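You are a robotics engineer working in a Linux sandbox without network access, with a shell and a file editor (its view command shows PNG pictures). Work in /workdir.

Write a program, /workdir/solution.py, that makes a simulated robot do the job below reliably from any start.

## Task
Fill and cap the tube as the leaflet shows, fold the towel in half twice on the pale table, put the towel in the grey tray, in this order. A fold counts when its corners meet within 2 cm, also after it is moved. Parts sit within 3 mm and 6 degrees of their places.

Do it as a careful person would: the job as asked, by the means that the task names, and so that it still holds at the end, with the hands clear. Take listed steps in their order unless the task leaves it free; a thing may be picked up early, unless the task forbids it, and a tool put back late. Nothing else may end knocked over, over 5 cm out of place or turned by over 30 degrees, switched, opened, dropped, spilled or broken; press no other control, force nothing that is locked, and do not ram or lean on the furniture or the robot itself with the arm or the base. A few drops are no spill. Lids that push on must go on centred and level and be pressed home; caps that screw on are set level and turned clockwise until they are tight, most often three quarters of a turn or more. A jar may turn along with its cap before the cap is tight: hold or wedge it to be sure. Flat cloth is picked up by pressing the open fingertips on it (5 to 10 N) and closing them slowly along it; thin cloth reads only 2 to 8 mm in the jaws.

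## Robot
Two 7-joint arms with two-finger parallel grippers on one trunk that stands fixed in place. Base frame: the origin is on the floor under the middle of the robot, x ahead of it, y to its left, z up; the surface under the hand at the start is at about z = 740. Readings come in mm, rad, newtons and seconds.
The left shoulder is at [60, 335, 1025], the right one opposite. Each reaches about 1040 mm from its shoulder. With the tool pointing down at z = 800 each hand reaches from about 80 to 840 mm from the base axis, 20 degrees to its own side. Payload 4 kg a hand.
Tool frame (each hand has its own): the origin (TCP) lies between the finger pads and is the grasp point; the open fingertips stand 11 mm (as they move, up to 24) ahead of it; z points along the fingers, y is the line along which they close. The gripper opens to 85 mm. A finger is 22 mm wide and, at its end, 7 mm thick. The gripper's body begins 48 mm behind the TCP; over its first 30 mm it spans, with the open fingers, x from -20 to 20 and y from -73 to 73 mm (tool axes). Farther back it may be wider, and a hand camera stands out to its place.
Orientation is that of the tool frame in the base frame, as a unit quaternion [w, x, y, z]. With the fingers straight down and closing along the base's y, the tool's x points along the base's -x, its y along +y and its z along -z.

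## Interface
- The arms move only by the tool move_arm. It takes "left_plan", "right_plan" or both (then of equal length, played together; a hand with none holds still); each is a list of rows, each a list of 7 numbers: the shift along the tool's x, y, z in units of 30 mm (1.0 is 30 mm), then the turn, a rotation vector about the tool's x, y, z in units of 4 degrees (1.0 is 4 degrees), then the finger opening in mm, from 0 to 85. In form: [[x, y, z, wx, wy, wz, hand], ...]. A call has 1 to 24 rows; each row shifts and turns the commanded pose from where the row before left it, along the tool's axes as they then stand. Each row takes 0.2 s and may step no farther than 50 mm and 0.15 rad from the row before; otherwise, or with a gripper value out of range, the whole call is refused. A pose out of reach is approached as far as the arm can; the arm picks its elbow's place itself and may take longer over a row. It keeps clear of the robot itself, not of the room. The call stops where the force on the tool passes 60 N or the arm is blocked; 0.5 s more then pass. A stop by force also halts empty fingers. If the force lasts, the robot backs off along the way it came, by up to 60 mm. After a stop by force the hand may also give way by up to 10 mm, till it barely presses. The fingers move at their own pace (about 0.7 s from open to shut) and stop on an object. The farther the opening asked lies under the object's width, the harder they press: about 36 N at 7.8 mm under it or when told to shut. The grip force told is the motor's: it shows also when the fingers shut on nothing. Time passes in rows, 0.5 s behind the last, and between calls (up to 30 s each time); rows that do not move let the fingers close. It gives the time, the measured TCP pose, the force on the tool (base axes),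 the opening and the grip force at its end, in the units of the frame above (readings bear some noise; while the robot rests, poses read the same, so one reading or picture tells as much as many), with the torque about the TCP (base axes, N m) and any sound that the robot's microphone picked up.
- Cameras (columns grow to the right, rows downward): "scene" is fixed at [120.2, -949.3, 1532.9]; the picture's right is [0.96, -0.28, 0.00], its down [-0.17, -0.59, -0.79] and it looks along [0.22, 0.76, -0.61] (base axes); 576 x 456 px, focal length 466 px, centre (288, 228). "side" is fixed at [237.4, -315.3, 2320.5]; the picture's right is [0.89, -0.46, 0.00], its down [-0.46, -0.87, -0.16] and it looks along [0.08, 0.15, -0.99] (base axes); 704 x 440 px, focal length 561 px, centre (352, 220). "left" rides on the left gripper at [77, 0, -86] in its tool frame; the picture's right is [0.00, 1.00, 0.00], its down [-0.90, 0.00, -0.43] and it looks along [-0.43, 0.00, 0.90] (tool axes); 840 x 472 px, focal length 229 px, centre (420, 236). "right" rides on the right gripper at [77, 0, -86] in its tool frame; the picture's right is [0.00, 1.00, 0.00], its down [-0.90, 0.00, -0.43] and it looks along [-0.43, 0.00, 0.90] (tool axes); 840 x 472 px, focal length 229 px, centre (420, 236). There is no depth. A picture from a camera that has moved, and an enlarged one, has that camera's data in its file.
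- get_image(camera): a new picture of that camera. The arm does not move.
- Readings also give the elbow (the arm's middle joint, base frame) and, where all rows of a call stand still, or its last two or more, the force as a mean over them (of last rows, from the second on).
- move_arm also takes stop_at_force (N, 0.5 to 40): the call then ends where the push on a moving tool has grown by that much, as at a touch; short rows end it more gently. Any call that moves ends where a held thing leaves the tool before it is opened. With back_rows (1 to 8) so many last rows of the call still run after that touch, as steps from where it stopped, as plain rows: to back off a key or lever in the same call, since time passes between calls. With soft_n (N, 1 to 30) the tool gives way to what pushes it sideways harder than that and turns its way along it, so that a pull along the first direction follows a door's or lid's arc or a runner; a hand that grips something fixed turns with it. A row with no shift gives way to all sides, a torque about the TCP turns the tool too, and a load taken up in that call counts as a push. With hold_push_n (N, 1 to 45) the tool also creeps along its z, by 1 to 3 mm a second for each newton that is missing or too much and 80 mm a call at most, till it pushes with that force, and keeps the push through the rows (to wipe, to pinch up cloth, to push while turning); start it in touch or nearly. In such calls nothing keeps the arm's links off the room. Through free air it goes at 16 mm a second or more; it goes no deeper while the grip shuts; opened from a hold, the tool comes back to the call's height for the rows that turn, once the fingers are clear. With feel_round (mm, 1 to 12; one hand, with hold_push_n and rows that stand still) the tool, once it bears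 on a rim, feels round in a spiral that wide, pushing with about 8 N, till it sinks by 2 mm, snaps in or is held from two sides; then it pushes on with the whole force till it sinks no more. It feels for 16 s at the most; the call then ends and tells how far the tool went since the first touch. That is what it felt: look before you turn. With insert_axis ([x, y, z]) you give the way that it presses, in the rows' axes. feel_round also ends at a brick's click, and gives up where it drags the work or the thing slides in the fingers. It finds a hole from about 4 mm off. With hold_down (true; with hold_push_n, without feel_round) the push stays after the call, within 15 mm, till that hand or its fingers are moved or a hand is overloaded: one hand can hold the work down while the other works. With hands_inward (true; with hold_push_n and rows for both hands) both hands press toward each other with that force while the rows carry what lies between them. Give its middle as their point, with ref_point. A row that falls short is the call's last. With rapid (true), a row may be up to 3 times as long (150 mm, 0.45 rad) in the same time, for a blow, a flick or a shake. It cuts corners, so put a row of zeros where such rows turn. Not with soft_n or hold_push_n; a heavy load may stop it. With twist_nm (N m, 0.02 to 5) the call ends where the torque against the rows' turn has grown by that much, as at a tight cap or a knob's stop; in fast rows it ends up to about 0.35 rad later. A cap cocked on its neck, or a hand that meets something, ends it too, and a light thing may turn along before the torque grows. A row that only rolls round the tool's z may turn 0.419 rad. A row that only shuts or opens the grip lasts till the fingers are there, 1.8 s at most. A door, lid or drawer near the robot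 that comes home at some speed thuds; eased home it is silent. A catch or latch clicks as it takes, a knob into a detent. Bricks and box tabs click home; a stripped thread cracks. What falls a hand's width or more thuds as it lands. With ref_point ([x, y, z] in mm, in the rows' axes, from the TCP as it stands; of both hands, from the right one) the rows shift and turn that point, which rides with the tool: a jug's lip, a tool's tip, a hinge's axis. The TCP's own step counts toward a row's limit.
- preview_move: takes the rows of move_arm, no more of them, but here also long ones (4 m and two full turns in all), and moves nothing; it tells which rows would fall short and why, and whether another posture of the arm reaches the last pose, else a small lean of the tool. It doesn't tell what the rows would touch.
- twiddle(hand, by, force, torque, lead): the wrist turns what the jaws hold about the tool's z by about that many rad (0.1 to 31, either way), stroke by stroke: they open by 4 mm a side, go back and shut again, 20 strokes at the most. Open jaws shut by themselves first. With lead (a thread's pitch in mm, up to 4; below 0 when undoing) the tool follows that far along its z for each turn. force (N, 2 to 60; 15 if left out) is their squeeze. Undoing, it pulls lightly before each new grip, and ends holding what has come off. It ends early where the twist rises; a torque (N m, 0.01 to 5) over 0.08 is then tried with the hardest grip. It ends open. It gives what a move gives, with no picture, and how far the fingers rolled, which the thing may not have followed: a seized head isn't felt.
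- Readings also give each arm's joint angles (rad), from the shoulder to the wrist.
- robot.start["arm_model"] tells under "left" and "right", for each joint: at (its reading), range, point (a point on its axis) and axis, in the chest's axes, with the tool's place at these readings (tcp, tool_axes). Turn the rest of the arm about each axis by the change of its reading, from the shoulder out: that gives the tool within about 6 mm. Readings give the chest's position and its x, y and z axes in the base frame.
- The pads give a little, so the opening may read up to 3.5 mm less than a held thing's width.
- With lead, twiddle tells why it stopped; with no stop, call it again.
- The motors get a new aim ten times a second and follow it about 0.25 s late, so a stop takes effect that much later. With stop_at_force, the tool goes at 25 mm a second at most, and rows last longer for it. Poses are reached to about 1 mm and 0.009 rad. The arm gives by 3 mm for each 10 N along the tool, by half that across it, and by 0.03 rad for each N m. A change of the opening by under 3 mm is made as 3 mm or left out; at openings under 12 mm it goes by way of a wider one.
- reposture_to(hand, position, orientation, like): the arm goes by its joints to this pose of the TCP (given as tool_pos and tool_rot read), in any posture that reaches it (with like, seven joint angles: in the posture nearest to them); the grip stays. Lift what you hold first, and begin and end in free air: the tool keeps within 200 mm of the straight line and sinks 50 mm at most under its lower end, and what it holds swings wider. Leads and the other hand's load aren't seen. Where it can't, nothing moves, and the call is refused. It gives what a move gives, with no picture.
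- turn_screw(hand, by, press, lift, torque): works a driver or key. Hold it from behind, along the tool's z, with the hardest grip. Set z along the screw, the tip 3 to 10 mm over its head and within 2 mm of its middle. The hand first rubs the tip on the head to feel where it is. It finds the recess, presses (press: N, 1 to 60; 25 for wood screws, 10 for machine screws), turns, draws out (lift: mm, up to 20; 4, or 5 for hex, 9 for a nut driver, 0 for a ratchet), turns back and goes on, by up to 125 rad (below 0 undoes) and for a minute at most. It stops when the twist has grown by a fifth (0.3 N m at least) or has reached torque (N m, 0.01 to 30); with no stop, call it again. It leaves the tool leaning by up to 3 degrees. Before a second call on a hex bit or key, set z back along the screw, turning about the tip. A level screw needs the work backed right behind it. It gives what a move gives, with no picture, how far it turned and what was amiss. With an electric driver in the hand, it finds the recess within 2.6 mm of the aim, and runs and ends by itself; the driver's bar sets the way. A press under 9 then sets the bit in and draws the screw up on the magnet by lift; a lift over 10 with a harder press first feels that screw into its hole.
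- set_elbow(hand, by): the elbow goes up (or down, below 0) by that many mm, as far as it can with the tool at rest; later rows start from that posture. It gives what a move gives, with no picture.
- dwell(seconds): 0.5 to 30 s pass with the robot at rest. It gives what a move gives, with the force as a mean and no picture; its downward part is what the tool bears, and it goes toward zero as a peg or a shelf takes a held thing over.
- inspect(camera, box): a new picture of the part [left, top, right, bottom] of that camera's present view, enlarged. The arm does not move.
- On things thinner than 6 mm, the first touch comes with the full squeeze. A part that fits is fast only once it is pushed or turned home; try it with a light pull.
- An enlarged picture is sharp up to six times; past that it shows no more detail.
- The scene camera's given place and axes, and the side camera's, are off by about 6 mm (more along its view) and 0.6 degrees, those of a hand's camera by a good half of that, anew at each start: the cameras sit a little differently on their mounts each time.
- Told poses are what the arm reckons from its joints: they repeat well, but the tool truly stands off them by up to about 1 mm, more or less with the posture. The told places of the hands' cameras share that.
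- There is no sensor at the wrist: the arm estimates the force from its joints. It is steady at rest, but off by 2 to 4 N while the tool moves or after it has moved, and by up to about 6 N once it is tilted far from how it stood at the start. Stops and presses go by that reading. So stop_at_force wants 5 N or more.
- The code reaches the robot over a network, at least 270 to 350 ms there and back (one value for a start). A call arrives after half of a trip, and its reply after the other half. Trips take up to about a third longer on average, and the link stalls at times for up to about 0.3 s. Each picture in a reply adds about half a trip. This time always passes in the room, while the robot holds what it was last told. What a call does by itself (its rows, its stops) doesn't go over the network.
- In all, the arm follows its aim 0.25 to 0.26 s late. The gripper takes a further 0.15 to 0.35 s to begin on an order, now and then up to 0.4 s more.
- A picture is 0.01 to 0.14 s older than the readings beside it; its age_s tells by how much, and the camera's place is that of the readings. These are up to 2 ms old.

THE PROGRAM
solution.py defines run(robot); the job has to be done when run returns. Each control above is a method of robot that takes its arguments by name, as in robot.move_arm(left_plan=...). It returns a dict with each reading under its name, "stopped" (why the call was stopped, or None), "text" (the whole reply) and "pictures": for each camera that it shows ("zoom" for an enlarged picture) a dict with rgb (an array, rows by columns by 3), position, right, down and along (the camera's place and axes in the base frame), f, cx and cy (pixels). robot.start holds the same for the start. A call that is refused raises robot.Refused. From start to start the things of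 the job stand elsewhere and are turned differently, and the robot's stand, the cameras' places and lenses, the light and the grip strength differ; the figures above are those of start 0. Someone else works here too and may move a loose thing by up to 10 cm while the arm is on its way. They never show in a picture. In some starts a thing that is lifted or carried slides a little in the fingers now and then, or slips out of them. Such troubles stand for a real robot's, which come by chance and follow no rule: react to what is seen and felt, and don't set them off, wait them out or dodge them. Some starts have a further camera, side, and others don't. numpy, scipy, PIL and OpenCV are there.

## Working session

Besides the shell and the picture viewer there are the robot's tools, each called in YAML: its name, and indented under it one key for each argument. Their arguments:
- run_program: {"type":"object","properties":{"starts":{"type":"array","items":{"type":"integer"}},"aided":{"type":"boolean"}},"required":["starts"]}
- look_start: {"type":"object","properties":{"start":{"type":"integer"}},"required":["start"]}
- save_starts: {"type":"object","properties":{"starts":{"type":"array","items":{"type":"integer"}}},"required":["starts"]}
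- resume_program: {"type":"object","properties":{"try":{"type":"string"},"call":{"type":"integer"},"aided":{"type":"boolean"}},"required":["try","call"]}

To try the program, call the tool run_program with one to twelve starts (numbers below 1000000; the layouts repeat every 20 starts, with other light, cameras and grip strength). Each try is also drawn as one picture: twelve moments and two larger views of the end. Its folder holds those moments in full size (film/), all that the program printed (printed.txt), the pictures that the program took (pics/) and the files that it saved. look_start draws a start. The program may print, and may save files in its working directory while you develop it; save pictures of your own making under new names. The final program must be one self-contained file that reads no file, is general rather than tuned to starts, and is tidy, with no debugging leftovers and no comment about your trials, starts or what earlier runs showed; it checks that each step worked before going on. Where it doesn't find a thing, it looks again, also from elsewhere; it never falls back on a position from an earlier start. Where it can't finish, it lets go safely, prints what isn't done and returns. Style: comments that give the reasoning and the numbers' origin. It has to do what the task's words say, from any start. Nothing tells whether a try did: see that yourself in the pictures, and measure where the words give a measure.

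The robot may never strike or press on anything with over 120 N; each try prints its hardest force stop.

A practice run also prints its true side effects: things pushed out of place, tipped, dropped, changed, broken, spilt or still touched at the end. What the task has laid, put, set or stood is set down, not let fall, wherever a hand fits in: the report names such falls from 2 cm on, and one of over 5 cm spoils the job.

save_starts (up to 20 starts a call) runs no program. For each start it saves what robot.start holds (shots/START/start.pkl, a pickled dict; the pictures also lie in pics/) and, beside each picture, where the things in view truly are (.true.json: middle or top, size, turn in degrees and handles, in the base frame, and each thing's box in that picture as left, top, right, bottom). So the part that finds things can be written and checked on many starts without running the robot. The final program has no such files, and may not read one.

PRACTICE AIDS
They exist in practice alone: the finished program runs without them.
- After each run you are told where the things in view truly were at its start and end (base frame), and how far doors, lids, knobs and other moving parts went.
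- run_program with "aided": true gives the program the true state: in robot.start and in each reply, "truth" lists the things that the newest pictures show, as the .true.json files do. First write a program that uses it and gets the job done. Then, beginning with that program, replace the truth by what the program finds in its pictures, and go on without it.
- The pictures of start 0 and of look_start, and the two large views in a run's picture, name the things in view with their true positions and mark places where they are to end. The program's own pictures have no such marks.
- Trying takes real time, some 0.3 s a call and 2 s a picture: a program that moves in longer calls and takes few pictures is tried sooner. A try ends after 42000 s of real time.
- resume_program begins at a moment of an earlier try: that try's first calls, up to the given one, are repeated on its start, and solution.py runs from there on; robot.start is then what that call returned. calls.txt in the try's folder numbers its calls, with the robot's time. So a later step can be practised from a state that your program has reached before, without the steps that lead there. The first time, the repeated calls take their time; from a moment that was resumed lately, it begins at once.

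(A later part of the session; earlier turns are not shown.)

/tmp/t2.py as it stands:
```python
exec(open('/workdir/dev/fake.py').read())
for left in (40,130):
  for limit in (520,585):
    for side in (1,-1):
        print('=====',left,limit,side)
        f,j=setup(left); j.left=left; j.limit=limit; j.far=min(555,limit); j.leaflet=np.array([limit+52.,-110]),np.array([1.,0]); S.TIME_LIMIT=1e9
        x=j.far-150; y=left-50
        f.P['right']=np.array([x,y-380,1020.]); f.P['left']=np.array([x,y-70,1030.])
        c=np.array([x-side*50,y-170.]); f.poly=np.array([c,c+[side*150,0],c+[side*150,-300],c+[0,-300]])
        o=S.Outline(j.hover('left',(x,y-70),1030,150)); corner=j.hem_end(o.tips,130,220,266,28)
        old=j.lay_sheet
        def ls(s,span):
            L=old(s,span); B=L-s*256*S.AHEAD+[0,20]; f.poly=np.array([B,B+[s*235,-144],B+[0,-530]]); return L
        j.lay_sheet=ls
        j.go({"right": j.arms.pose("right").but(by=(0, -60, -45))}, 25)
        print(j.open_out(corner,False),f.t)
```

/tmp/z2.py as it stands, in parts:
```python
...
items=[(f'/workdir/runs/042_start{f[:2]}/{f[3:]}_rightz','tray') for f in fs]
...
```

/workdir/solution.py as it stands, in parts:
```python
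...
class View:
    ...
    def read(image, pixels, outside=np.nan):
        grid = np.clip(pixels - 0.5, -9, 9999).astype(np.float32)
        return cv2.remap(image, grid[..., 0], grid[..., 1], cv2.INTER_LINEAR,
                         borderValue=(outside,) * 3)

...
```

```bash
cd /workdir && diff dev/solution_v045.py solution.py
```

```text
492,495c492,498
<     brown = (warmth > 0.09) & (warmth < 0.45) & (green - blue > 0.15)
<     brown = ndimage.binary_closing(ndimage.binary_opening(brown, iterations=2), iterations=3)
<     boxes = (Box(cells) for cells in patches(brown, PARTS_LOW))
<     return next((box for box in boxes if abs(box.half - [155, 95]).max() < 15), None)
---
>     for least in (0.09, 0.15, 0.21):  # in glare the table's red clips, and its shadows seem brown too
>         brown = (warmth > least) & (warmth < least + 0.36) & (green - blue > 0.15)
>         brown = ndimage.binary_closing(ndimage.binary_opening(brown, iterations=2), iterations=3)
>         for box in (Box(cells) for cells in patches(brown, PARTS_LOW)):
>             if abs(box.half - [155, 95]).max() < 15:
>                 return box
>     return None
625,627c628,631
<     def plumb_arm(self, hand):
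<         """Takes the elbow right into that plane. The tool, which has to point down, sways meanwhile."""
<         pose, side = self.pose(hand), -1 if hand == "left" else 1
---
>     def plumb_arm(self, hand, yaw=None):
>         """Takes the elbow right into that plane, and the wrist to the yaw if one is given. The tool,
>         which has to point down, sways meanwhile."""
>         pose, side = self.pose(hand).but(yaw=yaw), -1 if hand == "left" else 1
631c635
<         like = [side * bearing, np.pi / 2 - slope, 0, elbow, 0, np.pi / 2 + slope - elbow, roll]
---
>         like = np.array([side * bearing, np.pi / 2 - slope, 0, elbow, 0, np.pi / 2 + slope - elbow, roll])
633,634c637,645
<             self.now = self.robot.reposture_to(hand=hand, position=list(self.now[hand + "_tool_pos"]),
<                                                orientation=list(self.now[hand + "_tool_rot"]), like=[float(a) for a in like])
---
>             self.now = self.robot.reposture_to(hand=hand, position=pose.p.tolist(), like=like.tolist(),
>                                                orientation=np.roll(Rotation.from_matrix(pose.axes).as_quat(), 1).tolist())
>             self.yaw[hand] = pose.yaw
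> 
>     def unwind(self):
>         """The wrists start near a stop, as a rule the one from which the job's turns lead away."""
>         for hand, yaw in zip(HANDS, (30, -30)):
>             if self.now[hand + "_joint angles"][6] < 0:
>                 self.plumb_arm(hand, yaw)
1133a1145
>         self.arms.unwind()
1260,1268c1272,1292
<     patch = ndimage.label(ndimage.binary_opening(cloth & (slope <= 3 * np.median(slope[cloth])), iterations=4))[0]
<     pixels = np.argwhere(np.ones_like(cloth))[:, ::-1] + 0.5
<     top, low = (view.on_level(pixels, z)[:, :2] for z in (top_z, low_z))
<     inward = np.sum(ways, axis=0)
<     well_inside = patch.ravel()[np.linalg.norm(top - spot - 42 * inward, axis=1) < 12]
<     top_patch = np.bincount(well_inside[well_inside > 0]).argmax()
<     top = top[patch.ravel() == top_patch] - inward  # the line hides its last millimetre
<     low = low[cloth.ravel() & (np.linalg.norm(low - spot, axis=1) < 45)]
<     return np.array([top[np.argmin(top @ inward)], *(low[np.argmin(low @ (inward + 2 * way))] for way in ways)])
---
>     smooth = ndimage.binary_opening(cloth & (slope <= 3 * np.median(slope[cloth])), iterations=4)
>     cells = np.mgrid[-30:55:0.25, -30:55:0.25].transpose(1, 2, 0)  # along the two ways
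>     smooth, cloth = (view.read(np.float32(mask), view.pixels(np.insert(spot + cells @ ways, 2, z, axis=-1)), 0) > 0.5
>                      for mask, z in ((smooth, top_z), (cloth, low_z)))
> 
>     def inmost(mask):  # the patch that fills the last 25 by 25 mm
>         patch = ndimage.label(mask)[0]
>         return patch == np.bincount(patch[-100:, -100:][mask[-100:, -100:]]).argmax()
> 
>     # Where one hem is faint, the top layer's patch leaks round the end of the other. That shows when
>     # it is grown anew from 22 mm inside toward the corner, widening by no more than hems slant.
>     top = inmost(smooth)
>     for rows in (top, top.T):
>         grown = np.vstack([rows[:-130], inmost(rows[-130:])])
>         for i in range(len(rows) - 131, -1, -1):
>             grown[i] &= ndimage.binary_dilation(grown[i + 1]) if i % 3 == 0 else grown[i + 1]
>         if np.sum(rows.any(axis=0) & ~grown.any(axis=0)) > 12:  # 3 mm; grain in a shadow makes less
>             rows[:] = grown
>     top, low = cells[top] - 1, cells[cloth & (np.linalg.norm(cells, axis=-1) < 45)]  # the line hides a millimetre
>     outmost = [top[np.argmin(top @ (1, 1))], low[np.argmin(low @ (3, 1))], low[np.argmin(low @ (1, 3))]]
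>     return spot + np.array(outmost) @ ways
1274c1298
< def find_tray(view):
---
> def find_tray(view, margin=0.25):
1279,1280c1303,1308
<     wood = np.nanpercentile((blue - red)[160:600, 80:800], 25)  # over the table alone
<     grey = np.float32((blue - red > wood + 0.25) & (blue - red < wood + 1.0) & (green > 3.2) & ~teal)
---
>     table = np.s_[160:600, 80:800]
>     cooler = blue - red - np.nanpercentile((blue - red)[table], 25)
>     darker = np.nanpercentile(green[table], 75) - green
>     # The tray is cooler than the wood by 0.4. In glare the wood's red clips and that shrinks, so
>     # less and less is asked of what is darker than the table.
>     grey = np.float32((cooler > np.where(darker > 0.1, margin, 0.25)) & (cooler < 1) & (green > 3.2) & ~teal)
1291c1319
<         return None
---
>         return find_tray(view, margin - 0.13) if margin > -0.1 else None
1452c1480,1484
<             self.go({"left": [out.but(z=max(left.p[2], 1040)), Pose(PARKED, yaw)]})
---
>             way = [out.but(z=max(left.p[2], 1040)), Pose(PARKED, yaw)]
>             if yaw < left.yaw - 35:  # made in rows, a clockwise turn would swing the elbow toward the wall
>                 self.go({"left": way.pop(0)})
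>                 self.arms.plumb_arm("left", yaw)
>             self.go({"left": way})
1574,1576c1606,1607
<         if the hands then hold corners: a fold may look like one, but reads thicker in the jaws."""
<         whole_hem = len(corners) == 2  # that is sure to end in corners, and folding needs a firm hold on them
<         thin = THIN if whole_hem else 1.2
---
>         if the hands then hold them. For folding, both need a firm hold on a single layer."""
>         thin, thick = (THIN, ONE_LAYER) if len(corners) == 2 else (1.2, 13)
1588,1590c1619
<             if not whole_hem and self.arms.width("left") > ONE_LAYER:
<                 break
<             corners = {hand: corner for hand, corner in corners.items() if not least < self.arms.width(hand) < ONE_LAYER}
---
>             corners = {hand: corner for hand, corner in corners.items() if not least < self.arms.width(hand) < thick}
1597a1627,1630
>     def mind_time(self):
>         if self.arms.now["time_s"] > TIME_LIMIT:
>             raise Failed("the time ran out")
> 
1610,1617c1643,1649
<     def take_side_corner(self, outline):
<         """A corner beside the tail with one edge leading to the right hand is the end of the long
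<         hem. The left hand takes it. Returns which way along x the cloth lay from it, 0 if it
<         proved to be a fold, and None if there was no such corner."""
<         right = self.arms.pose("right")
<         ends = [(length(right.p[:2] - tip.p), angle_between(tip.edges[edge], right.p[:2] - tip.p), tip, edge)
<                 for tip in outline.tips for edge in (0, 1) if tip.clean and tip.p[1] > right.p[1] + 70]
<         ends.sort(key=lambda end: abs(end[0] - 220) + 2 * abs(end[2].angle - 90) + end[1] / 9)
---
>     def hem_end(self, tips, least, likeliest, most):
>         """A corner at such a distance from the right hand, with an edge that leads there, is likely
>         to be the other end of the long hem. Returns it as take_corners needs it, or None."""
>         right = self.arms.pose("right").p[:2]
>         ends = [(length(right - tip.p), angle_between(tip.edges[edge], right - tip.p), tip, edge)
>                 for tip in tips for edge in (0, 1) if tip.clean and tip.p[1] > right[1] + 70]
>         ends.sort(key=lambda end: abs(end[0] - likeliest) + 2 * abs(end[2].angle - 90) + end[1] / 9)
1620,1625c1652,1653
<             if 130 < distance < 266 and askew < 28 and strain("left", grip) < 2 and self.clearance(grip) > 6:
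<                 self.go({"right": right.but(by=(0, -60, -45))}, 25)  # makes room without a pull on the hem
<                 if self.take_corners({"left": (tip, edge, 90)}):
<                     return -1 if edge else 1
<                 self.put_back(["left"])
<                 return 0
---
>             if least < distance < most and askew < 28 and strain("left", grip) < 2 and self.clearance(grip) > 6:
>                 return tip, edge, 90
1628,1630c1656,1657
<     def stretch_hem(self, side):
<         """Lifts the long hem between the hands and draws it out. Returns their distance, or None
<         if that is not the hem's."""
---
>     def stretch(self, side, tail_yaw):
>         """Lifts the cloth between the hands and draws it out. Returns their distance."""
1634,1636c1661,1663
<         yaw = np.clip(right.yaw - 90 * side, -290, -10)
<         self.both([(left.but(by=(-15, 25, 70)),
<                     eased("right", (x + 50 * side, left.p[1] - 210), 360, (right.yaw + yaw) / 2)),
---
>         yaw = np.clip(tail_yaw - 90 * side, -290, -10)
>         aside = np.clip(x + 50 * side, left.p[0] - 130, left.p[0] + 100), left.p[1] - 210
>         self.both([(left.but(by=(-15, 25, 70)), eased("right", aside, 360, (right.yaw + yaw) / 2)),
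1638,1640c1665,1666
<         self.arms.move({"right": eased("right", (x, y - 450), 340, yaw)}, 10, stop_at_force=6)
<         span = self.span()
<         return span - 15 if span < 435 else None
---
>         self.arms.move({"right": eased("right", (x, y - 490), 340, yaw)}, 10, stop_at_force=6)
>         return self.span()
1643,1645c1669,1671
<         """Lays the towel out by its long hem so that it trails on the side where it lay when the
<         left hand took it; the other way that corner would roll over. The short hem hangs straight
<         under the left hand. True if it has landed flat, and then the hands have let go."""
---
>         """Lays out what hangs between the hands, so that it trails on the side of x where it lay
>         when the left hand took it; the other way that corner would roll over. Returns where the
>         corner under the left hand is to land."""
1653,1659c1679,1697
<         if span:
<             self.both([poses(80, 340), poses(-25, free + 25)], 30)
<             self.rest()
<             self.both([poses(0, free), poses(60, free - 18), poses(free - 75, 110)], 25)
<             corner = Outline(self.arms.look("left"), CLOTH, landing).tip_near(landing + INSET * LEFT, 60)
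<             if corner and corner.clean:
<                 self.both([poses(free - 15, 45), poses(free + 10, 24)], 20)
---
>         self.both([poses(80, 340), poses(-25, free + 25)], 30)
>         self.rest()
>         self.both([poses(0, free), poses(60, free - 18), poses(free - 75, 110)], 25)
>         self.both([poses(free - 15, 45), poses(free + 10, 24)], 20)
>         return landing
> 
>     def open_out(self, corner, any_layers):
>         """The left hand takes a corner, and both hands lay the towel out. True if they have then let
>         go: it lies flat if they held the long hem, and else a true corner has come out at its side.
>         A fold may look like a corner, but reads thicker in the jaws."""
>         yaw = self.arms.pose("right").yaw
>         for _ in range(2):
>             self.mind_time()
>             if not self.take_corners({"left": corner}) or self.arms.width("left") > ONE_LAYER and not any_layers:
>                 break
>             side = -1 if corner[1] else 1
>             span = self.stretch(side, yaw)
>             landing = self.lay_sheet(side, span - 15)
>             if span < 470:  # the long hem is taut at 380 to 440
1660a1699
>                 self.lead = landing
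1662,1663c1701,1707
<         span = 330
<         self.both([poses(free - 100, 130)], 30)
---
>             # The hands held the diagonal. Of its two flaps, the one with the long hem has landed on top.
>             self.let_go(["left"], 50)
>             tips = Outline(self.hover("left", (self.far - 150, self.left - 150), 1000, 120)).tips
>             flaps = [tip for tip in tips if side * (tip.p[0] - self.arms.pose("right").p[0]) > 70]
>             corner = self.hem_end(flaps, 310, 380, 450)
>             if not corner:
>                 break
1687c1731,1732
<         for yaw in [*yaws, yaws[0]]:
---
>         for tries, yaw in enumerate([*yaws, yaws[0]]):
>             self.mind_time()
1697,1702c1742,1747
<             side = self.take_side_corner(outline)
<             if side and self.lay_sheet(side, self.stretch_hem(side)):
<                 self.lead = np.array([x, self.left + 60])
<                 return
<             tip = outline.tip_near(end, 30)
<             if yaw in yaws[2:] and side is None and tip and tip.clean:
---
>             corner, tip = self.hem_end(outline.tips, 130, 220, 266), outline.tip_near(end, 30)
>             if corner:
>                 self.go({"right": self.arms.pose("right").but(by=(0, -60, -45))}, 25)  # makes room without a pull
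>                 if self.open_out(corner, any_layers=tries > 1):
>                     return
>             elif tries > 1 and tip and tip.clean:
1711c1756,1757
<         while self.arms.now["time_s"] < TIME_LIMIT:
---
>         while True:
>             self.mind_time()
1722d1767
<         raise Failed("the time ran out")
1776c1821
<         self.check_corners(hem[0] - SHORT / 2 * hem[1], (-left_of(hem[1]), hem[1]), CLOTH, 6, -270, MEET)
---
>         self.check_corners(hem[0] - SHORT / 2 * hem[1], (-left_of(hem[1]), hem[1]), CLOTH, 6, -270, MEET + 1)  # reads high
1841c1886,1887
<         # near end the corner to meet lies hidden, inside the outline by the first fold's shift.
---
>         # near end the corner to meet lies hidden, inside the outline by the first fold's shift;
>         # but out of a thin pinch the layers spring less far, by about as much.
1845c1891,1892
<             aim = lying - np.outer((10, 0), left_of(unit(lying[1] - lying[0])))
---
>             short = 10 if self.arms.width("left") > ONE_LAYER else 0
>             aim = lying - np.outer((short, 0), left_of(unit(lying[1] - lying[0])))
```

```bash
cd /workdir && timeout 200 python /tmp/t2.py 2>&1 | tail -20; cp solution.py dev/solution_v049.py; python -c "
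import ast;ast.parse(open('solution.py').read())"; grep -n "truth\|open(\|pickle" solution.py | head
```

```text
===== 40 520 1
STRAIN left 16.3 [ 340. -420.  990.]
Traceback (most recent call last):
  File "/tmp/t2.py", line 10, in <module>
    o=S.Outline(j.hover('left',(x,y-70),1030,150)); corner=j.hem_end(o.tips,130,220,266,28)
                                                           ~~~~~~~~~^^^^^^^^^^^^^^^^^^^^^^^
TypeError: TowelJob.hem_end() takes 5 positional arguments but 6 were given
```

```bash
cd /workdir && cat /tmp/t2.py; sed -i 's/130,220,266,28)/130,220,266)/' /tmp/t2.py; timeout 200 python /tmp/t2.py 2>&1 | tail -40
```

```text
exec(open('/workdir/dev/fake.py').read())
for left in (40,130):
  for limit in (520,585):
    for side in (1,-1):
        print('=====',left,limit,side)
        f,j=setup(left); j.left=left; j.limit=limit; j.far=min(555,limit); j.leaflet=np.array([limit+52.,-110]),np.array([1.,0]); S.TIME_LIMIT=1e9
        x=j.far-150; y=left-50
        f.P['right']=np.array([x,y-380,1020.]); f.P['left']=np.array([x,y-70,1030.])
        c=np.array([x-side*50,y-170.]); f.poly=np.array([c,c+[side*150,0],c+[side*150,-300],c+[0,-300]])
        o=S.Outline(j.hover('left',(x,y-70),1030,150)); corner=j.hem_end(o.tips,130,220,266,28)
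        old=j.lay_sheet
        def ls(s,span):
            L=old(s,span); B=L-s*256*S.AHEAD+[0,20]; f.poly=np.array([B,B+[s*235,-144],B+[0,-530]]); return L
        j.lay_sheet=ls
        j.go({"right": j.arms.pose("right").but(by=(0, -60, -45))}, 25)
        print(j.open_out(corner,False),f.t)
===== 40 520 1
STRAIN left 16.3 [ 340. -420.  990.]
STRAIN left 16.3 [ 332. -192.  860.]
False 75.2
===== 40 520 -1
STRAIN left 16.3 [ 340. -420.  990.]
STRAIN left 16.3 [ 408. -192.  860.]
False 73.8
===== 40 585 1
STRAIN left 18.7 [ 410. -420.  990.]
STRAIN left 18.7 [ 367. -192.  860.]
False 75.2
===== 40 585 -1
STRAIN left 18.7 [ 410. -420.  990.]
STRAIN left 18.7 [ 442. -192.  860.]
False 73.80000000000001
===== 130 520 1
False 75.2
===== 130 520 -1
False 73.8
===== 130 585 1
STRAIN left 3.7 [ 410. -240.  990.]
STRAIN left 3.7 [ 367. -103.  860.]
False 74.8
===== 130 585 -1
STRAIN left 3.7 [ 410. -240.  990.]
STRAIN left 3.7 [ 442. -103.  860.]
False 73.80000000000001
```

run_program:
  starts: [402,405,407,410,411,414,417,419,421,428,435,444]

```text
start 402: the program ran to its end; ended at 816 s after 420 calls; force stops 0; side effects: none; picture: runs/049_start402/film.png
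truly, at the start (base frame, mm): clear tube middle [493.0, 159.0, 837.0], turned -95.0 degrees; practice shuttle middle [299.0, 277.0, 790.0], turned 85.0 degrees; practice shuttle middle [392.0, 299.0, 790.0], turned 143.0 degrees; practice shuttle middle [498.0, 261.0, 790.0], turned 85.0 degrees; practice shuttle middle [390.0, 167.0, 790.0], turned 85.0 degrees; pull cap middle [293.0, 115.0, 759.0], turned -92.0 degrees; towel middle [391.0, -144.0, 762.0], its own corners [[302.0, -143.0, 743.0], [372.0, -91.0, 744.0], [358.0, -55.0, 769.0], [507.0, -269.0, 758.0]], 26% lying open; pale table top [615.0, -125.0, 740.0], turned -90.0 degrees; grey tray top [400.0, -482.0, 744.0], turned 91.0 degrees; shuttle board middle [394.0, 217.0, 746.0], turned -95.0 degrees; tube leaflet middle [751.0, -83.0, 873.0], turned -108.0 degrees
truly, at the end (base frame, mm): clear tube middle [495.0, 158.0, 837.0], turned -95.0 degrees; practice shuttle middle [495.0, 158.0, 873.0], turned 83.0 degrees; practice shuttle middle [494.0, 159.0, 847.0], turned 141.0 degrees; practice shuttle middle [495.0, 157.0, 794.0], turned 84.0 degrees; practice shuttle middle [495.0, 157.0, 821.0], turned 80.0 degrees; pull cap middle [495.0, 158.0, 932.0], turned -85.0 degrees; towel middle [396.0, -486.0, 755.0], its own corners [[286.0, -426.0, 752.0], [286.0, -418.0, 756.0], [288.0, -436.0, 765.0], [282.0, -432.0, 747.0]], 27% lying open; pale table top [615.0, -125.0, 740.0], turned -90.0 degrees; grey tray top [400.0, -482.0, 744.0], turned 91.0 degrees; grey tray middle [400.0, -482.0, 755.0], turned -89.0 degrees; shuttle board middle [394.0, 217.0, 746.0], turned -95.0 degrees
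Folded once, the corners 18 mm apart.
Folding the towel anew: the corners lie 22 mm apart.
Folded once, the corners 13 mm apart.
Folded twice, the corners 19 mm apart.
The tube is filled and capped. The towel lies folded in the tray, its corners within 17 mm.

start 405: the program ran to its end; ended at 1399 s after 684 calls; force stops 0; side effects: none; picture: runs/049_start405/film.png
truly, at the start (base frame, mm): clear tube middle [523.0, 196.0, 837.0], turned -106.0 degrees; practice shuttle middle [350.0, 375.0, 790.0], turned -2.0 degrees; practice shuttle middle [462.0, 328.0, 790.0], turned -123.0 degrees; practice shuttle middle [556.0, 314.0, 790.0], turned 68.0 degrees; practice shuttle middle [423.0, 225.0, 790.0], turned 74.0 degrees; pull cap middle [323.0, 253.0, 761.0], turned 74.0 degrees; towel middle [419.0, -36.0, 762.0], its own corners [[333.0, -17.0, 743.0], [412.0, 19.0, 744.0], [398.0, 51.0, 772.0], [492.0, -189.0, 754.0]], 26% lying open; pale table top [665.0, -75.0, 740.0], turned -90.0 degrees; grey tray top [440.0, -438.0, 744.0], turned 97.0 degrees; shuttle board middle [437.0, 273.0, 746.0], turned -106.0 degrees
truly, at the end (base frame, mm): clear tube middle [524.0, 195.0, 837.0], turned -106.0 degrees; practice shuttle middle [525.0, 193.0, 873.0], turned -5.0 degrees; practice shuttle middle [524.0, 194.0, 847.0], turned -129.0 degrees; practice shuttle middle [524.0, 195.0, 821.0], turned 79.0 degrees; practice shuttle middle [524.0, 195.0, 794.0], turned 66.0 degrees; pull cap middle [524.0, 195.0, 932.0], turned 71.0 degrees; towel middle [440.0, -440.0, 756.0], its own corners [[325.0, -387.0, 757.0], [329.0, -385.0, 750.0], [322.0, -396.0, 747.0], [324.0, -396.0, 765.0]], 27% lying open; pale table top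 [665.0, -75.0, 740.0], turned -90.0 degrees; grey tray top [440.0, -438.0, 744.0], turned 97.0 degrees; grey tray middle [440.0, -438.0, 755.0], turned -83.0 degrees; shuttle board middle [437.0, 273.0, 746.0], turned -106.0 degrees
Folded once, the corners 10 mm apart.
Folded twice, the corners 17 mm apart.
Folding the towel anew: the corners lie 23 mm apart.
Folded once, the corners 13 mm apart.
Folding the towel anew: the corners lie 21 mm apart.
Folded once, the corners 12 mm apart.
Folded twice, the corners 18 mm apart.
Folding the towel anew: the corners lie 21 mm apart.
Folded once, the corners 17 mm apart.
Folded twice, the corners 10 mm apart.
The tube is filled and capped. The towel lies folded in the tray, its corners within 14 mm.

start 407: the program ran to its end; ended at 597 s after 314 calls; force stops 0; side effects: none; picture: runs/049_start407/film.png
truly, at the start (base frame, mm): clear tube middle [546.0, 216.0, 837.0], turned -94.0 degrees; practice shuttle middle [338.0, 304.0, 790.0], turned 64.0 degrees; practice shuttle middle [450.0, 326.0, 790.0], turned 86.0 degrees; practice shuttle middle [567.0, 379.0, 787.0], turned -90.0 degrees; practice shuttle middle [443.0, 224.0, 790.0], turned 86.0 degrees; pull cap middle [340.0, 172.0, 760.0], turned 28.0 degrees; towel middle [477.0, -116.0, 760.0], its own corners [[382.0, -133.0, 743.0], [436.0, -62.0, 743.0], [434.0, -35.0, 759.0], [619.0, -211.0, 752.0]], 27% lying open; pale table top [665.0, -75.0, 740.0], turned -90.0 degrees; grey tray top [473.0, -445.0, 744.0], turned 91.0 degrees; shuttle board middle [446.0, 274.0, 746.0], turned -94.0 degrees; tube leaflet middle [798.0, -35.0, 873.0], turned -91.0 degrees
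truly, at the end (base frame, mm): clear tube middle [547.0, 215.0, 837.0], turned -93.0 degrees; practice shuttle middle [546.0, 212.0, 873.0], turned 63.0 degrees; practice shuttle middle [547.0, 214.0, 821.0], turned 93.0 degrees; practice shuttle middle [546.0, 213.0, 847.0], turned -90.0 degrees; practice shuttle middle [547.0, 214.0, 794.0], turned 89.0 degrees; pull cap middle [547.0, 215.0, 932.0], turned 24.0 degrees; towel middle [474.0, -448.0, 756.0], its own corners [[368.0, -385.0, 760.0], [360.0, -384.0, 748.0], [360.0, -397.0, 747.0], [367.0, -394.0, 766.0]], 27% lying open; pale table top [665.0, -75.0, 740.0], turned -90.0 degrees; grey tray top [473.0, -445.0, 744.0], turned 91.0 degrees; grey tray middle [473.0, -445.0, 755.0], turned -89.0 degrees; shuttle board middle [446.0, 274.0, 746.0], turned -94.0 degrees; red t-shirt middle [717.0, -644.0, 772.0], its own corners (two of the hem, then the upper outer ends) [[796.0, -639.0, 741.0], [724.0, -648.0, 741.0], [668.0, -546.0, 741.0], [772.0, -721.0, 741.0]], the middle of its top edge [633.0, -622.0, 745.0], 21% lying open
Folded once, the corners 14 mm apart.
Folded twice, the corners 13 mm apart.
The tube is filled and capped. The towel lies folded in the tray, its corners within 13 mm.

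start 410: the program ran to its end; ended at 2014 s after 916 calls; force stops 0; side effects: none; picture: runs/049_start410/film.png
truly, at the start (base frame, mm): clear tube middle [473.0, 146.0, 837.0], turned -113.0 degrees; practice shuttle middle [278.0, 357.0, 787.0], turned 65.0 degrees; practice shuttle middle [372.0, 329.0, 790.0], turned 47.0 degrees; practice shuttle middle [474.0, 265.0, 790.0], turned 39.0 degrees; practice shuttle middle [373.0, 187.0, 790.0], turned 88.0 degrees; pull cap middle [266.0, 150.0, 761.0], turned -140.0 degrees; towel middle [412.0, -82.0, 761.0], its own corners [[319.0, -77.0, 743.0], [394.0, -23.0, 743.0], [404.0, 4.0, 743.0], [520.0, -211.0, 748.0]], 27% lying open; pale table top [615.0, -125.0, 740.0], turned -90.0 degrees; grey tray top [387.0, -510.0, 744.0], turned 80.0 degrees; shuttle board middle [375.0, 237.0, 746.0], turned -92.0 degrees
truly, at the end (base frame, mm): clear tube middle [473.0, 146.0, 837.0], turned -113.0 degrees; practice shuttle middle [474.0, 146.0, 873.0], turned 67.0 degrees; practice shuttle middle [474.0, 147.0, 847.0], turned 42.0 degrees; practice shuttle middle [473.0, 146.0, 821.0], turned 32.0 degrees; practice shuttle middle [473.0, 146.0, 794.0], turned 93.0 degrees; pull cap middle [473.0, 146.0, 932.0], turned -140.0 degrees; towel middle [387.0, -508.0, 756.0], its own corners [[293.0, -435.0, 766.0], [288.0, -434.0, 747.0], [295.0, -424.0, 751.0], [293.0, -421.0, 756.0]], 27% lying open; pale table top [615.0, -125.0, 740.0], turned -90.0 degrees; grey tray top [387.0, -510.0, 744.0], turned 80.0 degrees; grey tray middle [387.0, -510.0, 755.0], turned -100.0 degrees; shuttle board middle [375.0, 237.0, 746.0], turned -92.0 degrees
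Folded once, the corners 14 mm apart.
Folded twice, the corners 16 mm apart.
Folding the towel anew: the corners lie 51 mm apart.
Folded once, the corners 16 mm apart.
Folding the towel anew: the corners lie 20 mm apart.
Folded once, the corners 21 mm apart.
Folded twice, the corners 14 mm apart.
Folding the towel anew: the corners lie 44 mm apart.
Folding the towel anew: the corners lie 22 mm apart.
Folded once, the corners 15 mm apart.
Folded twice, the corners 15 mm apart.
The tube is filled and capped. The towel lies folded in the tray, its corners within 46 mm.
Not done: the corners do not meet within 20 mm, and there was no time to fold again.

start 411: the program ran to its end; ended at 547 s after 304 calls; force stops 0; side effects: none; picture: runs/049_start411/film.png
truly, at the start (base frame, mm): clear tube middle [514.0, 174.0, 837.0], turned -79.0 degrees; practice shuttle middle [273.0, 261.0, 790.0], turned 64.0 degrees; practice shuttle middle [371.0, 309.0, 788.0], turned 31.0 degrees; practice shuttle middle [485.0, 302.0, 790.0], turned 1.0 degrees; practice shuttle middle [429.0, 130.0, 790.0], turned -94.0 degrees; pull cap middle [313.0, 125.0, 761.0], turned 101.0 degrees; towel middle [435.0, -179.0, 761.0], its own corners [[340.0, -178.0, 743.0], [409.0, -121.0, 744.0], [402.0, -96.0, 759.0], [559.0, -293.0, 748.0]], 27% lying open; pale table top [615.0, -125.0, 740.0], turned -90.0 degrees; grey tray top [398.0, -515.0, 744.0], turned 88.0 degrees; shuttle board middle [403.0, 203.0, 746.0], turned -79.0 degrees; tube leaflet middle [698.0, -208.0, 873.0], turned -90.0 degrees
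truly, at the end (base frame, mm): clear tube middle [516.0, 173.0, 837.0], turned -78.0 degrees; practice shuttle middle [517.0, 172.0, 873.0], turned 69.0 degrees; practice shuttle middle [516.0, 172.0, 847.0], turned 33.0 degrees; practice shuttle middle [516.0, 174.0, 821.0], turned 4.0 degrees; practice shuttle middle [516.0, 174.0, 794.0], turned -81.0 degrees; pull cap middle [516.0, 173.0, 932.0], turned 104.0 degrees; towel middle [397.0, -514.0, 756.0], its own corners [[288.0, -446.0, 756.0], [288.0, -449.0, 747.0], [283.0, -463.0, 747.0], [288.0, -455.0, 764.0]], 27% lying open; pale table top [615.0, -125.0, 740.0], turned -90.0 degrees; grey tray top [398.0, -515.0, 744.0], turned 88.0 degrees; grey tray middle [398.0, -515.0, 755.0], turned -92.0 degrees; shuttle board middle [403.0, 203.0, 746.0], turned -79.0 degrees; red t-shirt middle [667.0, -694.0, 772.0], its own corners (two of the hem, then the upper outer ends) [[746.0, -690.0, 741.0], [674.0, -698.0, 741.0], [618.0, -596.0, 741.0], [722.0, -771.0, 741.0]], the middle of its top edge [583.0, -672.0, 745.0], 21% lying open
Folded once, the corners 14 mm apart.
Folded twice, the corners 8 mm apart.
The tube is filled and capped. The towel lies folded in the tray, its corners within 18 mm.

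start 414: the program ran to its end; ended at 252 s after 162 calls; force stops 0; side effects: none; picture: runs/049_start414/film.png
truly, at the start (base frame, mm): clear tube middle [449.0, 117.0, 835.0], turned 77.0 degrees; practice shuttle middle [269.0, 289.0, 790.0], turned 89.0 degrees; practice shuttle middle [356.0, 329.0, 790.0], turned 60.0 degrees; practice shuttle middle [465.0, 318.0, 790.0], turned -156.0 degrees; practice shuttle middle [359.0, 235.0, 790.0], turned -160.0 degrees; pull cap middle [264.0, 187.0, 761.0], turned 89.0 degrees; towel middle [480.0, -131.0, 762.0], its own corners [[391.0, -133.0, 743.0], [465.0, -79.0, 743.0], [443.0, -48.0, 774.0], [597.0, -256.0, 751.0]], 25% lying open; pale table top [615.0, -125.0, 740.0], turned -90.0 degrees; grey tray top [387.0, -486.0, 744.0], turned 90.0 degrees; shuttle board middle [368.0, 235.0, 746.0], turned -91.0 degrees; tube leaflet middle [684.0, -75.0, 873.0], turned -79.0 degrees; grey tray middle [387.0, -486.0, 755.0], turned -90.0 degrees
truly, at the end (base frame, mm): clear tube middle [450.0, 184.0, 837.0], turned 76.0 degrees; practice shuttle middle [450.0, 184.0, 847.0], turned 84.0 degrees; practice shuttle middle [262.0, 387.0, 759.0], turned 65.0 degrees; practice shuttle middle [450.0, 183.0, 821.0], turned -155.0 degrees; practice shuttle middle [450.0, 183.0, 794.0], turned -158.0 degrees; pull cap middle [264.0, 187.0, 761.0], turned 89.0 degrees; towel middle [480.0, -131.0, 762.0], its own corners [[391.0, -133.0, 743.0], [465.0, -79.0, 743.0], [443.0, -48.0, 774.0], [597.0, -256.0, 751.0]], 25% lying open; pale table top [615.0, -125.0, 740.0], turned -90.0 degrees; grey tray top [387.0, -486.0, 744.0], turned 90.0 degrees; shuttle board middle [368.0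, 235.0, 746.0], turned -91.0 degrees; grey tray middle [387.0, -486.0, 755.0], turned -90.0 degrees
Going on with the tube after a setback: the left hand was stopped on its way.
Going on with the tube after a setback: the left hand was stopped on its way.
Not done: filling and capping the tube (the left hand was stopped on its way). The towel comes after that and was left as it lay.

start 417: the program ran to its end; ended at 1039 s after 530 calls; force stops 0; side effects: none; picture: runs/049_start417/film.png
truly, at the start (base frame, mm): clear tube middle [552.0, 242.0, 837.0], turned -93.0 degrees; practice shuttle middle [365.0, 363.0, 790.0], turned 137.0 degrees; practice shuttle middle [453.0, 349.0, 790.0], turned 87.0 degrees; practice shuttle middle [552.0, 385.0, 790.0], turned -152.0 degrees; practice shuttle middle [448.0, 247.0, 790.0], turned 87.0 degrees; pull cap middle [339.0, 235.0, 761.0], turned -32.0 degrees; towel middle [487.0, -25.0, 762.0], its own corners [[391.0, -44.0, 743.0], [440.0, 29.0, 743.0], [443.0, 53.0, 753.0], [626.0, -115.0, 750.0]], 27% lying open; pale table top [665.0, -25.0, 740.0], turned -90.0 degrees; grey tray top [451.0, -383.0, 744.0], turned 96.0 degrees; shuttle board middle [451.0, 297.0, 746.0], turned -93.0 degrees
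truly, at the end (base frame, mm): clear tube middle [550.0, 243.0, 837.0], turned -92.0 degrees; practice shuttle middle [550.0, 241.0, 873.0], turned 136.0 degrees; practice shuttle middle [550.0, 240.0, 847.0], turned 85.0 degrees; practice shuttle middle [549.0, 242.0, 821.0], turned -155.0 degrees; practice shuttle middle [549.0, 242.0, 794.0], turned 82.0 degrees; pull cap middle [550.0, 243.0, 932.0], turned -36.0 degrees; towel middle [451.0, -385.0, 756.0], its own corners [[339.0, -327.0, 751.0], [334.0, -331.0, 756.0], [338.0, -342.0, 766.0], [338.0, -336.0, 747.0]], 27% lying open; pale table top [665.0, -25.0, 740.0], turned -90.0 degrees; grey tray top [451.0, -383.0, 744.0], turned 96.0 degrees; grey tray middle [451.0, -383.0, 755.0], turned -84.0 degrees; shuttle board middle [451.0, 297.0, 746.0], turned -93.0 degrees
Folded once, the corners 13 mm apart.
Folding the towel anew: the corners lie 21 mm apart.
Folded once, the corners 18 mm apart.
Folded twice, the corners 15 mm apart.
Folding the towel anew: the towel does not lie folded edge on edge.
Folded once, the corners 18 mm apart.
Folded twice, the corners 14 mm apart.
The tube is filled and capped. The towel lies folded in the tray, its corners within 15 mm.

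start 419: the program ran to its end; ended at 1039 s after 511 calls; force stops 0; side effects: none; picture: runs/049_start419/film.png
truly, at the start (base frame, mm): clear tube middle [474.0, 179.0, 837.0], turned -95.0 degrees; practice shuttle middle [279.0, 297.0, 790.0], turned 85.0 degrees; practice shuttle middle [378.0, 289.0, 790.0], turned 85.0 degrees; practice shuttle middle [502.0, 339.0, 788.0], turned -151.0 degrees; practice shuttle middle [375.0, 143.0, 790.0], turned 97.0 degrees; pull cap middle [267.0, 195.0, 761.0], turned 85.0 degrees; towel middle [444.0, -107.0, 761.0], its own corners [[354.0, -103.0, 743.0], [428.0, -49.0, 743.0], [429.0, -19.0, 756.0], [560.0, -228.0, 745.0]], 27% lying open; pale table top [615.0, -125.0, 740.0], turned -90.0 degrees; grey tray top [392.0, -485.0, 744.0], turned 75.0 degrees; shuttle board middle [374.0, 237.0, 746.0], turned -95.0 degrees
truly, at the end (base frame, mm): clear tube middle [473.0, 177.0, 837.0], turned -95.0 degrees; practice shuttle middle [474.0, 176.0, 874.0], turned 85.0 degrees; practice shuttle middle [473.0, 176.0, 821.0], turned 100.0 degrees; practice shuttle middle [473.0, 175.0, 847.0], turned -158.0 degrees; practice shuttle middle [473.0, 176.0, 794.0], turned 96.0 degrees; pull cap middle [473.0, 177.0, 932.0], turned 87.0 degrees; towel middle [390.0, -489.0, 756.0], its own corners [[298.0, -403.0, 747.0], [294.0, -409.0, 763.0], [307.0, -399.0, 757.0], [305.0, -395.0, 750.0]], 27% lying open; pale table top [615.0, -125.0, 740.0], turned -90.0 degrees; grey tray top [392.0, -485.0, 744.0], turned 75.0 degrees; grey tray middle [392.0, -485.0, 755.0], turned -105.0 degrees; shuttle board middle [374.0, 237.0, 746.0], turned -95.0 degrees
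Folded once, the corners 16 mm apart.
Folding the towel anew: the corners lie 22 mm apart.
Folded once, the corners 18 mm apart.
Folded twice, the corners 14 mm apart.
The tube is filled and capped. The towel lies folded in the tray, its corners within 17 mm.

start 421: the program ran to its end; ended at 1223 s after 575 calls; force stops 0; side effects: none; picture: runs/049_start421/film.png
truly, at the start (base frame, mm): clear tube middle [470.0, 105.0, 835.0], turned -22.0 degrees; practice shuttle middle [287.0, 327.0, 790.0], turned -119.0 degrees; practice shuttle middle [401.0, 281.0, 790.0], turned 83.0 degrees; practice shuttle middle [498.0, 331.0, 787.0], turned -146.0 degrees; practice shuttle middle [388.0, 180.0, 790.0], turned 83.0 degrees; pull cap middle [285.0, 192.0, 761.0], turned 83.0 degrees; towel middle [370.0, -163.0, 762.0], its own corners [[273.0, -147.0, 744.0], [350.0, -103.0, 744.0], [354.0, -79.0, 764.0], [448.0, -314.0, 751.0]], 27% lying open; pale table top [615.0, -125.0, 740.0], turned -90.0 degrees; grey tray top [384.0, -503.0, 744.0], turned 90.0 degrees; shuttle board middle [394.0, 230.0, 746.0], turned -97.0 degrees
truly, at the end (base frame, mm): clear tube middle [482.0, 169.0, 837.0], turned -22.0 degrees; practice shuttle middle [486.0, 167.0, 873.0], turned -118.0 degrees; practice shuttle middle [483.0, 169.0, 821.0], turned 84.0 degrees; practice shuttle middle [484.0, 168.0, 847.0], turned -143.0 degrees; practice shuttle middle [483.0, 169.0, 794.0], turned 89.0 degrees; pull cap middle [482.0, 169.0, 932.0], turned 87.0 degrees; towel middle [380.0, -504.0, 756.0], its own corners [[268.0, -448.0, 760.0], [264.0, -443.0, 748.0], [262.0, -457.0, 747.0], [269.0, -456.0, 772.0]], 27% lying open; pale table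 top [615.0, -125.0, 740.0], turned -90.0 degrees; grey tray top [382.0, -503.0, 744.0], turned 90.0 degrees; grey tray middle [382.0, -503.0, 755.0], turned -90.0 degrees; shuttle board middle [394.0, 229.0, 746.0], turned -97.0 degrees
Folded once, the corners 18 mm apart.
Folded twice, the corners 12 mm apart.
Folding the towel anew: the towel does not lie folded edge on edge.
Folding the towel anew: the corners lie 35 mm apart.
Folded once, the corners 19 mm apart.
Folded twice, the corners 18 mm apart.
The tube is filled and capped. The towel lies folded in the tray, its corners within 18 mm.

start 428: the program ran to its end; ended at 2466 s after 1148 calls; force stops 0; side effects: none; picture: runs/049_start428/film.png
truly, at the start (base frame, mm): clear tube middle [563.0, 223.0, 837.0], turned -89.0 degrees; practice shuttle middle [357.0, 321.0, 790.0], turned 91.0 degrees; practice shuttle middle [457.0, 323.0, 790.0], turned 91.0 degrees; practice shuttle middle [556.0, 364.0, 790.0], turned 9.0 degrees; practice shuttle middle [464.0, 182.0, 790.0], turned 164.0 degrees; pull cap middle [355.0, 219.0, 761.0], turned 91.0 degrees; towel middle [429.0, -22.0, 761.0], its own corners [[334.0, -24.0, 743.0], [400.0, 33.0, 744.0], [399.0, 66.0, 747.0], [550.0, -137.0, 758.0]], 27% lying open; pale table top [665.0, -75.0, 740.0], turned -90.0 degrees; grey tray top [424.0, -439.0, 744.0], turned 94.0 degrees; shuttle board middle [458.0, 271.0, 746.0], turned -89.0 degrees
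truly, at the end (base frame, mm): clear tube middle [563.0, 222.0, 837.0], turned -89.0 degrees; practice shuttle middle [564.0, 222.0, 874.0], turned 90.0 degrees; practice shuttle middle [563.0, 222.0, 847.0], turned 92.0 degrees; practice shuttle middle [564.0, 221.0, 821.0], turned 6.0 degrees; practice shuttle middle [564.0, 221.0, 794.0], turned 163.0 degrees; pull cap middle [563.0, 222.0, 932.0], turned 97.0 degrees; towel middle [422.0, -52.0, 746.0], its own corners [[316.0, -182.0, 749.0], [315.0, 86.0, 757.0], [311.0, 80.0, 746.0], [310.0, -195.0, 743.0]], 52% lying open; pale table top [665.0, -75.0, 740.0], turned -90.0 degrees; grey tray top [424.0, -439.0, 744.0], turned 94.0 degrees; shuttle board middle [459.0, 271.0, 746.0], turned -89.0 degrees; tube leaflet middle [774.0, -102.0, 873.0], turned -103.0 degrees
Folded once, the corners 11 mm apart.
Folding the towel anew: the towel does not lie folded edge on edge.
Spreading the towel anew: stopped in row 10 (right hand): the held thing left the tool; the commanded pose is now the measured one.
Folded once, the corners 15 mm apart.
Folding the towel anew: the towel does not lie folded edge on edge.
Folded once, the corners 16 mm apart.
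Folding the towel anew: the towel does not lie folded edge on edge.
Folded once, the corners 12 mm apart.
Folding the towel anew: the towel does not lie folded edge on edge.
The tube is filled and capped. Not done: folding the towel and laying it in the tray (the time ran out).

start 435: the program ran to its end; ended at 873 s after 433 calls; force stops 0; side effects: none; picture: runs/049_start435/film.png
truly, at the start (base frame, mm): clear tube middle [523.0, 136.0, 837.0], turned -134.0 degrees; practice shuttle middle [301.0, 292.0, 790.0], turned -48.0 degrees; practice shuttle middle [426.0, 293.0, 790.0], turned 4.0 degrees; practice shuttle middle [519.0, 253.0, 790.0], turned 90.0 degrees; practice shuttle middle [420.0, 150.0, 790.0], turned 90.0 degrees; pull cap middle [316.0, 149.0, 761.0], turned 90.0 degrees; towel middle [431.0, -96.0, 762.0], its own corners [[343.0, -96.0, 743.0], [416.0, -44.0, 743.0], [402.0, -17.0, 779.0], [520.0, -237.0, 747.0]], 26% lying open; pale table top [615.0, -125.0, 740.0], turned -90.0 degrees; grey tray top [411.0, -484.0, 744.0], turned 83.0 degrees; shuttle board middle [420.0, 200.0, 746.0], turned -90.0 degrees; tube leaflet middle [734.0, -19.0, 873.0], turned -86.0 degrees
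truly, at the end (base frame, mm): clear tube middle [525.0, 135.0, 837.0], turned -133.0 degrees; practice shuttle middle [526.0, 134.0, 873.0], turned -50.0 degrees; practice shuttle middle [526.0, 133.0, 847.0], turned 4.0 degrees; practice shuttle middle [526.0, 135.0, 821.0], turned 93.0 degrees; practice shuttle middle [526.0, 135.0, 794.0], turned 78.0 degrees; pull cap middle [525.0, 135.0, 932.0], turned 93.0 degrees; towel middle [413.0, -486.0, 756.0], its own corners [[313.0, -419.0, 768.0], [309.0, -419.0, 747.0], [317.0, -406.0, 751.0], [310.0, -411.0, 761.0]], 27% lying open; pale table top [615.0, -125.0, 740.0], turned -90.0 degrees; grey tray top [411.0, -484.0, 744.0], turned 83.0 degrees; grey tray middle [411.0, -484.0, 755.0], turned -97.0 degrees; shuttle board middle [420.0, 200.0, 746.0], turned -90.0 degrees; red t-shirt middle [667.0, -694.0, 772.0], its own corners (two of the hem, then the upper outer ends) [[746.0, -689.0, 741.0], [674.0, -698.0, 741.0], [618.0, -596.0, 741.0], [722.0, -771.0, 741.0]], the middle of its top edge [584.0, -672.0, 745.0], 21% lying open
Folded once, the corners 16 mm apart.
Folding the towel anew: the corners lie 23 mm apart.
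Folded once, the corners 18 mm apart.
Folded twice, the corners 9 mm apart.
The tube is filled and capped. The towel lies folded in the tray, its corners within 14 mm.

start 444: the program ran to its end; ended at 1195 s after 575 calls; force stops 0; side effects: none; picture: runs/049_start444/film.png
truly, at the start (base frame, mm): clear tube middle [510.0, 173.0, 837.0], turned -162.0 degrees; practice shuttle middle [295.0, 333.0, 787.0], turned 179.0 degrees; practice shuttle middle [404.0, 297.0, 790.0], turned 107.0 degrees; practice shuttle middle [497.0, 322.0, 790.0], turned -8.0 degrees; practice shuttle middle [425.0, 112.0, 787.0], turned -83.0 degrees; pull cap middle [321.0, 158.0, 761.0], turned -168.0 degrees; towel middle [412.0, -179.0, 761.0], its own corners [[317.0, -177.0, 743.0], [386.0, -122.0, 743.0], [408.0, -80.0, 747.0], [518.0, -307.0, 750.0]], 29% lying open; pale table top [615.0, -125.0, 740.0], turned -90.0 degrees; grey tray top [403.0, -485.0, 744.0], turned 100.0 degrees; grey tray middle [403.0, -485.0, 755.0], turned -80.0 degrees; shuttle board middle [416.0, 229.0, 746.0], turned -86.0 degrees
truly, at the end (base frame, mm): clear tube middle [511.0, 173.0, 837.0], turned -161.0 degrees; practice shuttle middle [512.0, 172.0, 874.0], turned 180.0 degrees; practice shuttle middle [512.0, 173.0, 847.0], turned 107.0 degrees; practice shuttle middle [512.0, 174.0, 821.0], turned -4.0 degrees; practice shuttle middle [512.0, 174.0, 794.0], turned -74.0 degrees; pull cap middle [511.0, 173.0, 932.0], turned -169.0 degrees; towel middle [404.0, -483.0, 756.0], its own corners [[290.0, -438.0, 759.0], [285.0, -440.0, 754.0], [283.0, -451.0, 747.0], [284.0, -459.0, 766.0]], 28% lying open; pale table top [615.0, -125.0,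 740.0], turned -90.0 degrees; grey tray top [403.0, -485.0, 744.0], turned 100.0 degrees; grey tray middle [403.0, -485.0, 755.0], turned -80.0 degrees; shuttle board middle [416.0, 229.0, 746.0], turned -86.0 degrees
Folded once, the corners 18 mm apart.
Folding the towel anew: the towel does not lie folded edge on edge.
Folded once, the corners 20 mm apart.
Folding the towel anew: the corners lie 21 mm apart.
Folded once, the corners 13 mm apart.
Folded twice, the corners 17 mm apart.
The tube is filled and capped. The towel lies folded in the tray, its corners within 18 mm.
```

```bash
cd /workdir && cmp solution.py dev/solution_v049.py && ls runs | grep 049 && python - <<'E'
import numpy as np, itertools
C={402:[[286,-426],[286,-418],[288,-436],[282,-432]],405:[[325,-387],[329,-385],[322,-396],[324,-396]],407:[[368,-385],[360,-384],[360,-397],[367,-394]],410:[[293,-435],[288,-434],[295,-424],[293,-421]],411:[[288,-446],[288,-449],[283,-463],[288,-455]],417:[[339,-327],[334,-331],[338,-342],[338,-336]],419:[[298,-403],[294,-409],[307,-399],[305,-395]],421:[[268,-448],[264,-443],[262,-457],[269,-456]],435:[[313,-419],[309,-419],[317,-406],[310,-411]],444:[[290,-438],[285,-440],[283,-451],[284,-459]]}
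for k,c in C.items():
    c=np.array(c,float); print(k, round(max(np.linalg.norm(a-b) for a,b in itertools.combinations(c,2)),1))
E
cat dev/tl45.py; tail -30 runs/049_start414/calls.txt | cut -c1-260
```

```text
049_start402
049_start405
049_start407
049_start410
049_start411
049_start414
049_start417
049_start419
049_start421
049_start428
049_start435
049_start444
402 18.1
405 13.0
407 14.4
410 14.0
411 17.7
417 15.0
419 17.8
421 14.1
435 15.3
444 21.8
import sys,glob,json,re,os
import numpy as np
for d in sorted(glob.glob(f'runs/{sys.argv[1]}_start*')):
    calls=[l.split() for l in open(d+'/calls.txt')]
    pics=sorted(glob.glob(d+'/pics/*.json'),key=lambda f:int(os.path.basename(f).split('_')[0]))
    pics=[p for p in pics if not os.path.basename(p).startswith('000')]
    pc=[c for c in calls if c[3] in('get_image','inspect')]
    assert len(pc)==len(pics),(d,len(pc),len(pics))
    ev=[];it=iter(pics);started=False
    for c in calls:
        if c[3] in('get_image','inspect'):
            f=next(it);j=json.load(open(f));b=os.path.basename(f)[:-5]
            if 'right' in b: started=started or ev.append(f'TUBE {float(c[1]):.0f}') or True
            if started and 'zoom' in b: ev.append(f"Z[{b.split('_')[0]} c{c[0]} {float(c[1]):.0f}s]")
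            elif started and 'left' in b and j['position'][2]>1100 and j['position'][1]<200 and abs(j['right'][0]+.5)<.1: ev.append('t')
            elif started and 'right' in b and abs(j['position'][2]-1146)<4: ev.append(f"O{float(c[1]):.0f}")
    print(d[-3:],' '.join(ev),calls[-1][1]);print()
133 197.5 s get_image
134 198.1 s inspect
135 200.7 s move_arm
136 201.1 s get_image
137 204.9 s move_arm
138 206.3 s move_arm
139 206.7 s get_image
140 209.9 s move_arm
141 211.2 s move_arm
142 211.6 s get_image
143 212.6 s inspect
144 215.4 s move_arm
145 216.7 s move_arm
146 219.3 s move_arm
147 221.8 s move_arm
148 225.2 s set_elbow
149 225.6 s get_image
150 226.1 s inspect
151 228.0 s move_arm
152 236.1 s reposture_to
153 236.4 s get_image
154 239.4 s move_arm
155 240.7 s move_arm
156 241.0 s get_image
157 244.4 s move_arm
158 245.8 s move_arm
159 246.2 s get_image
160 248.6 s move_arm
161 250.2 s move_arm
162 251.9 s move_arm
```

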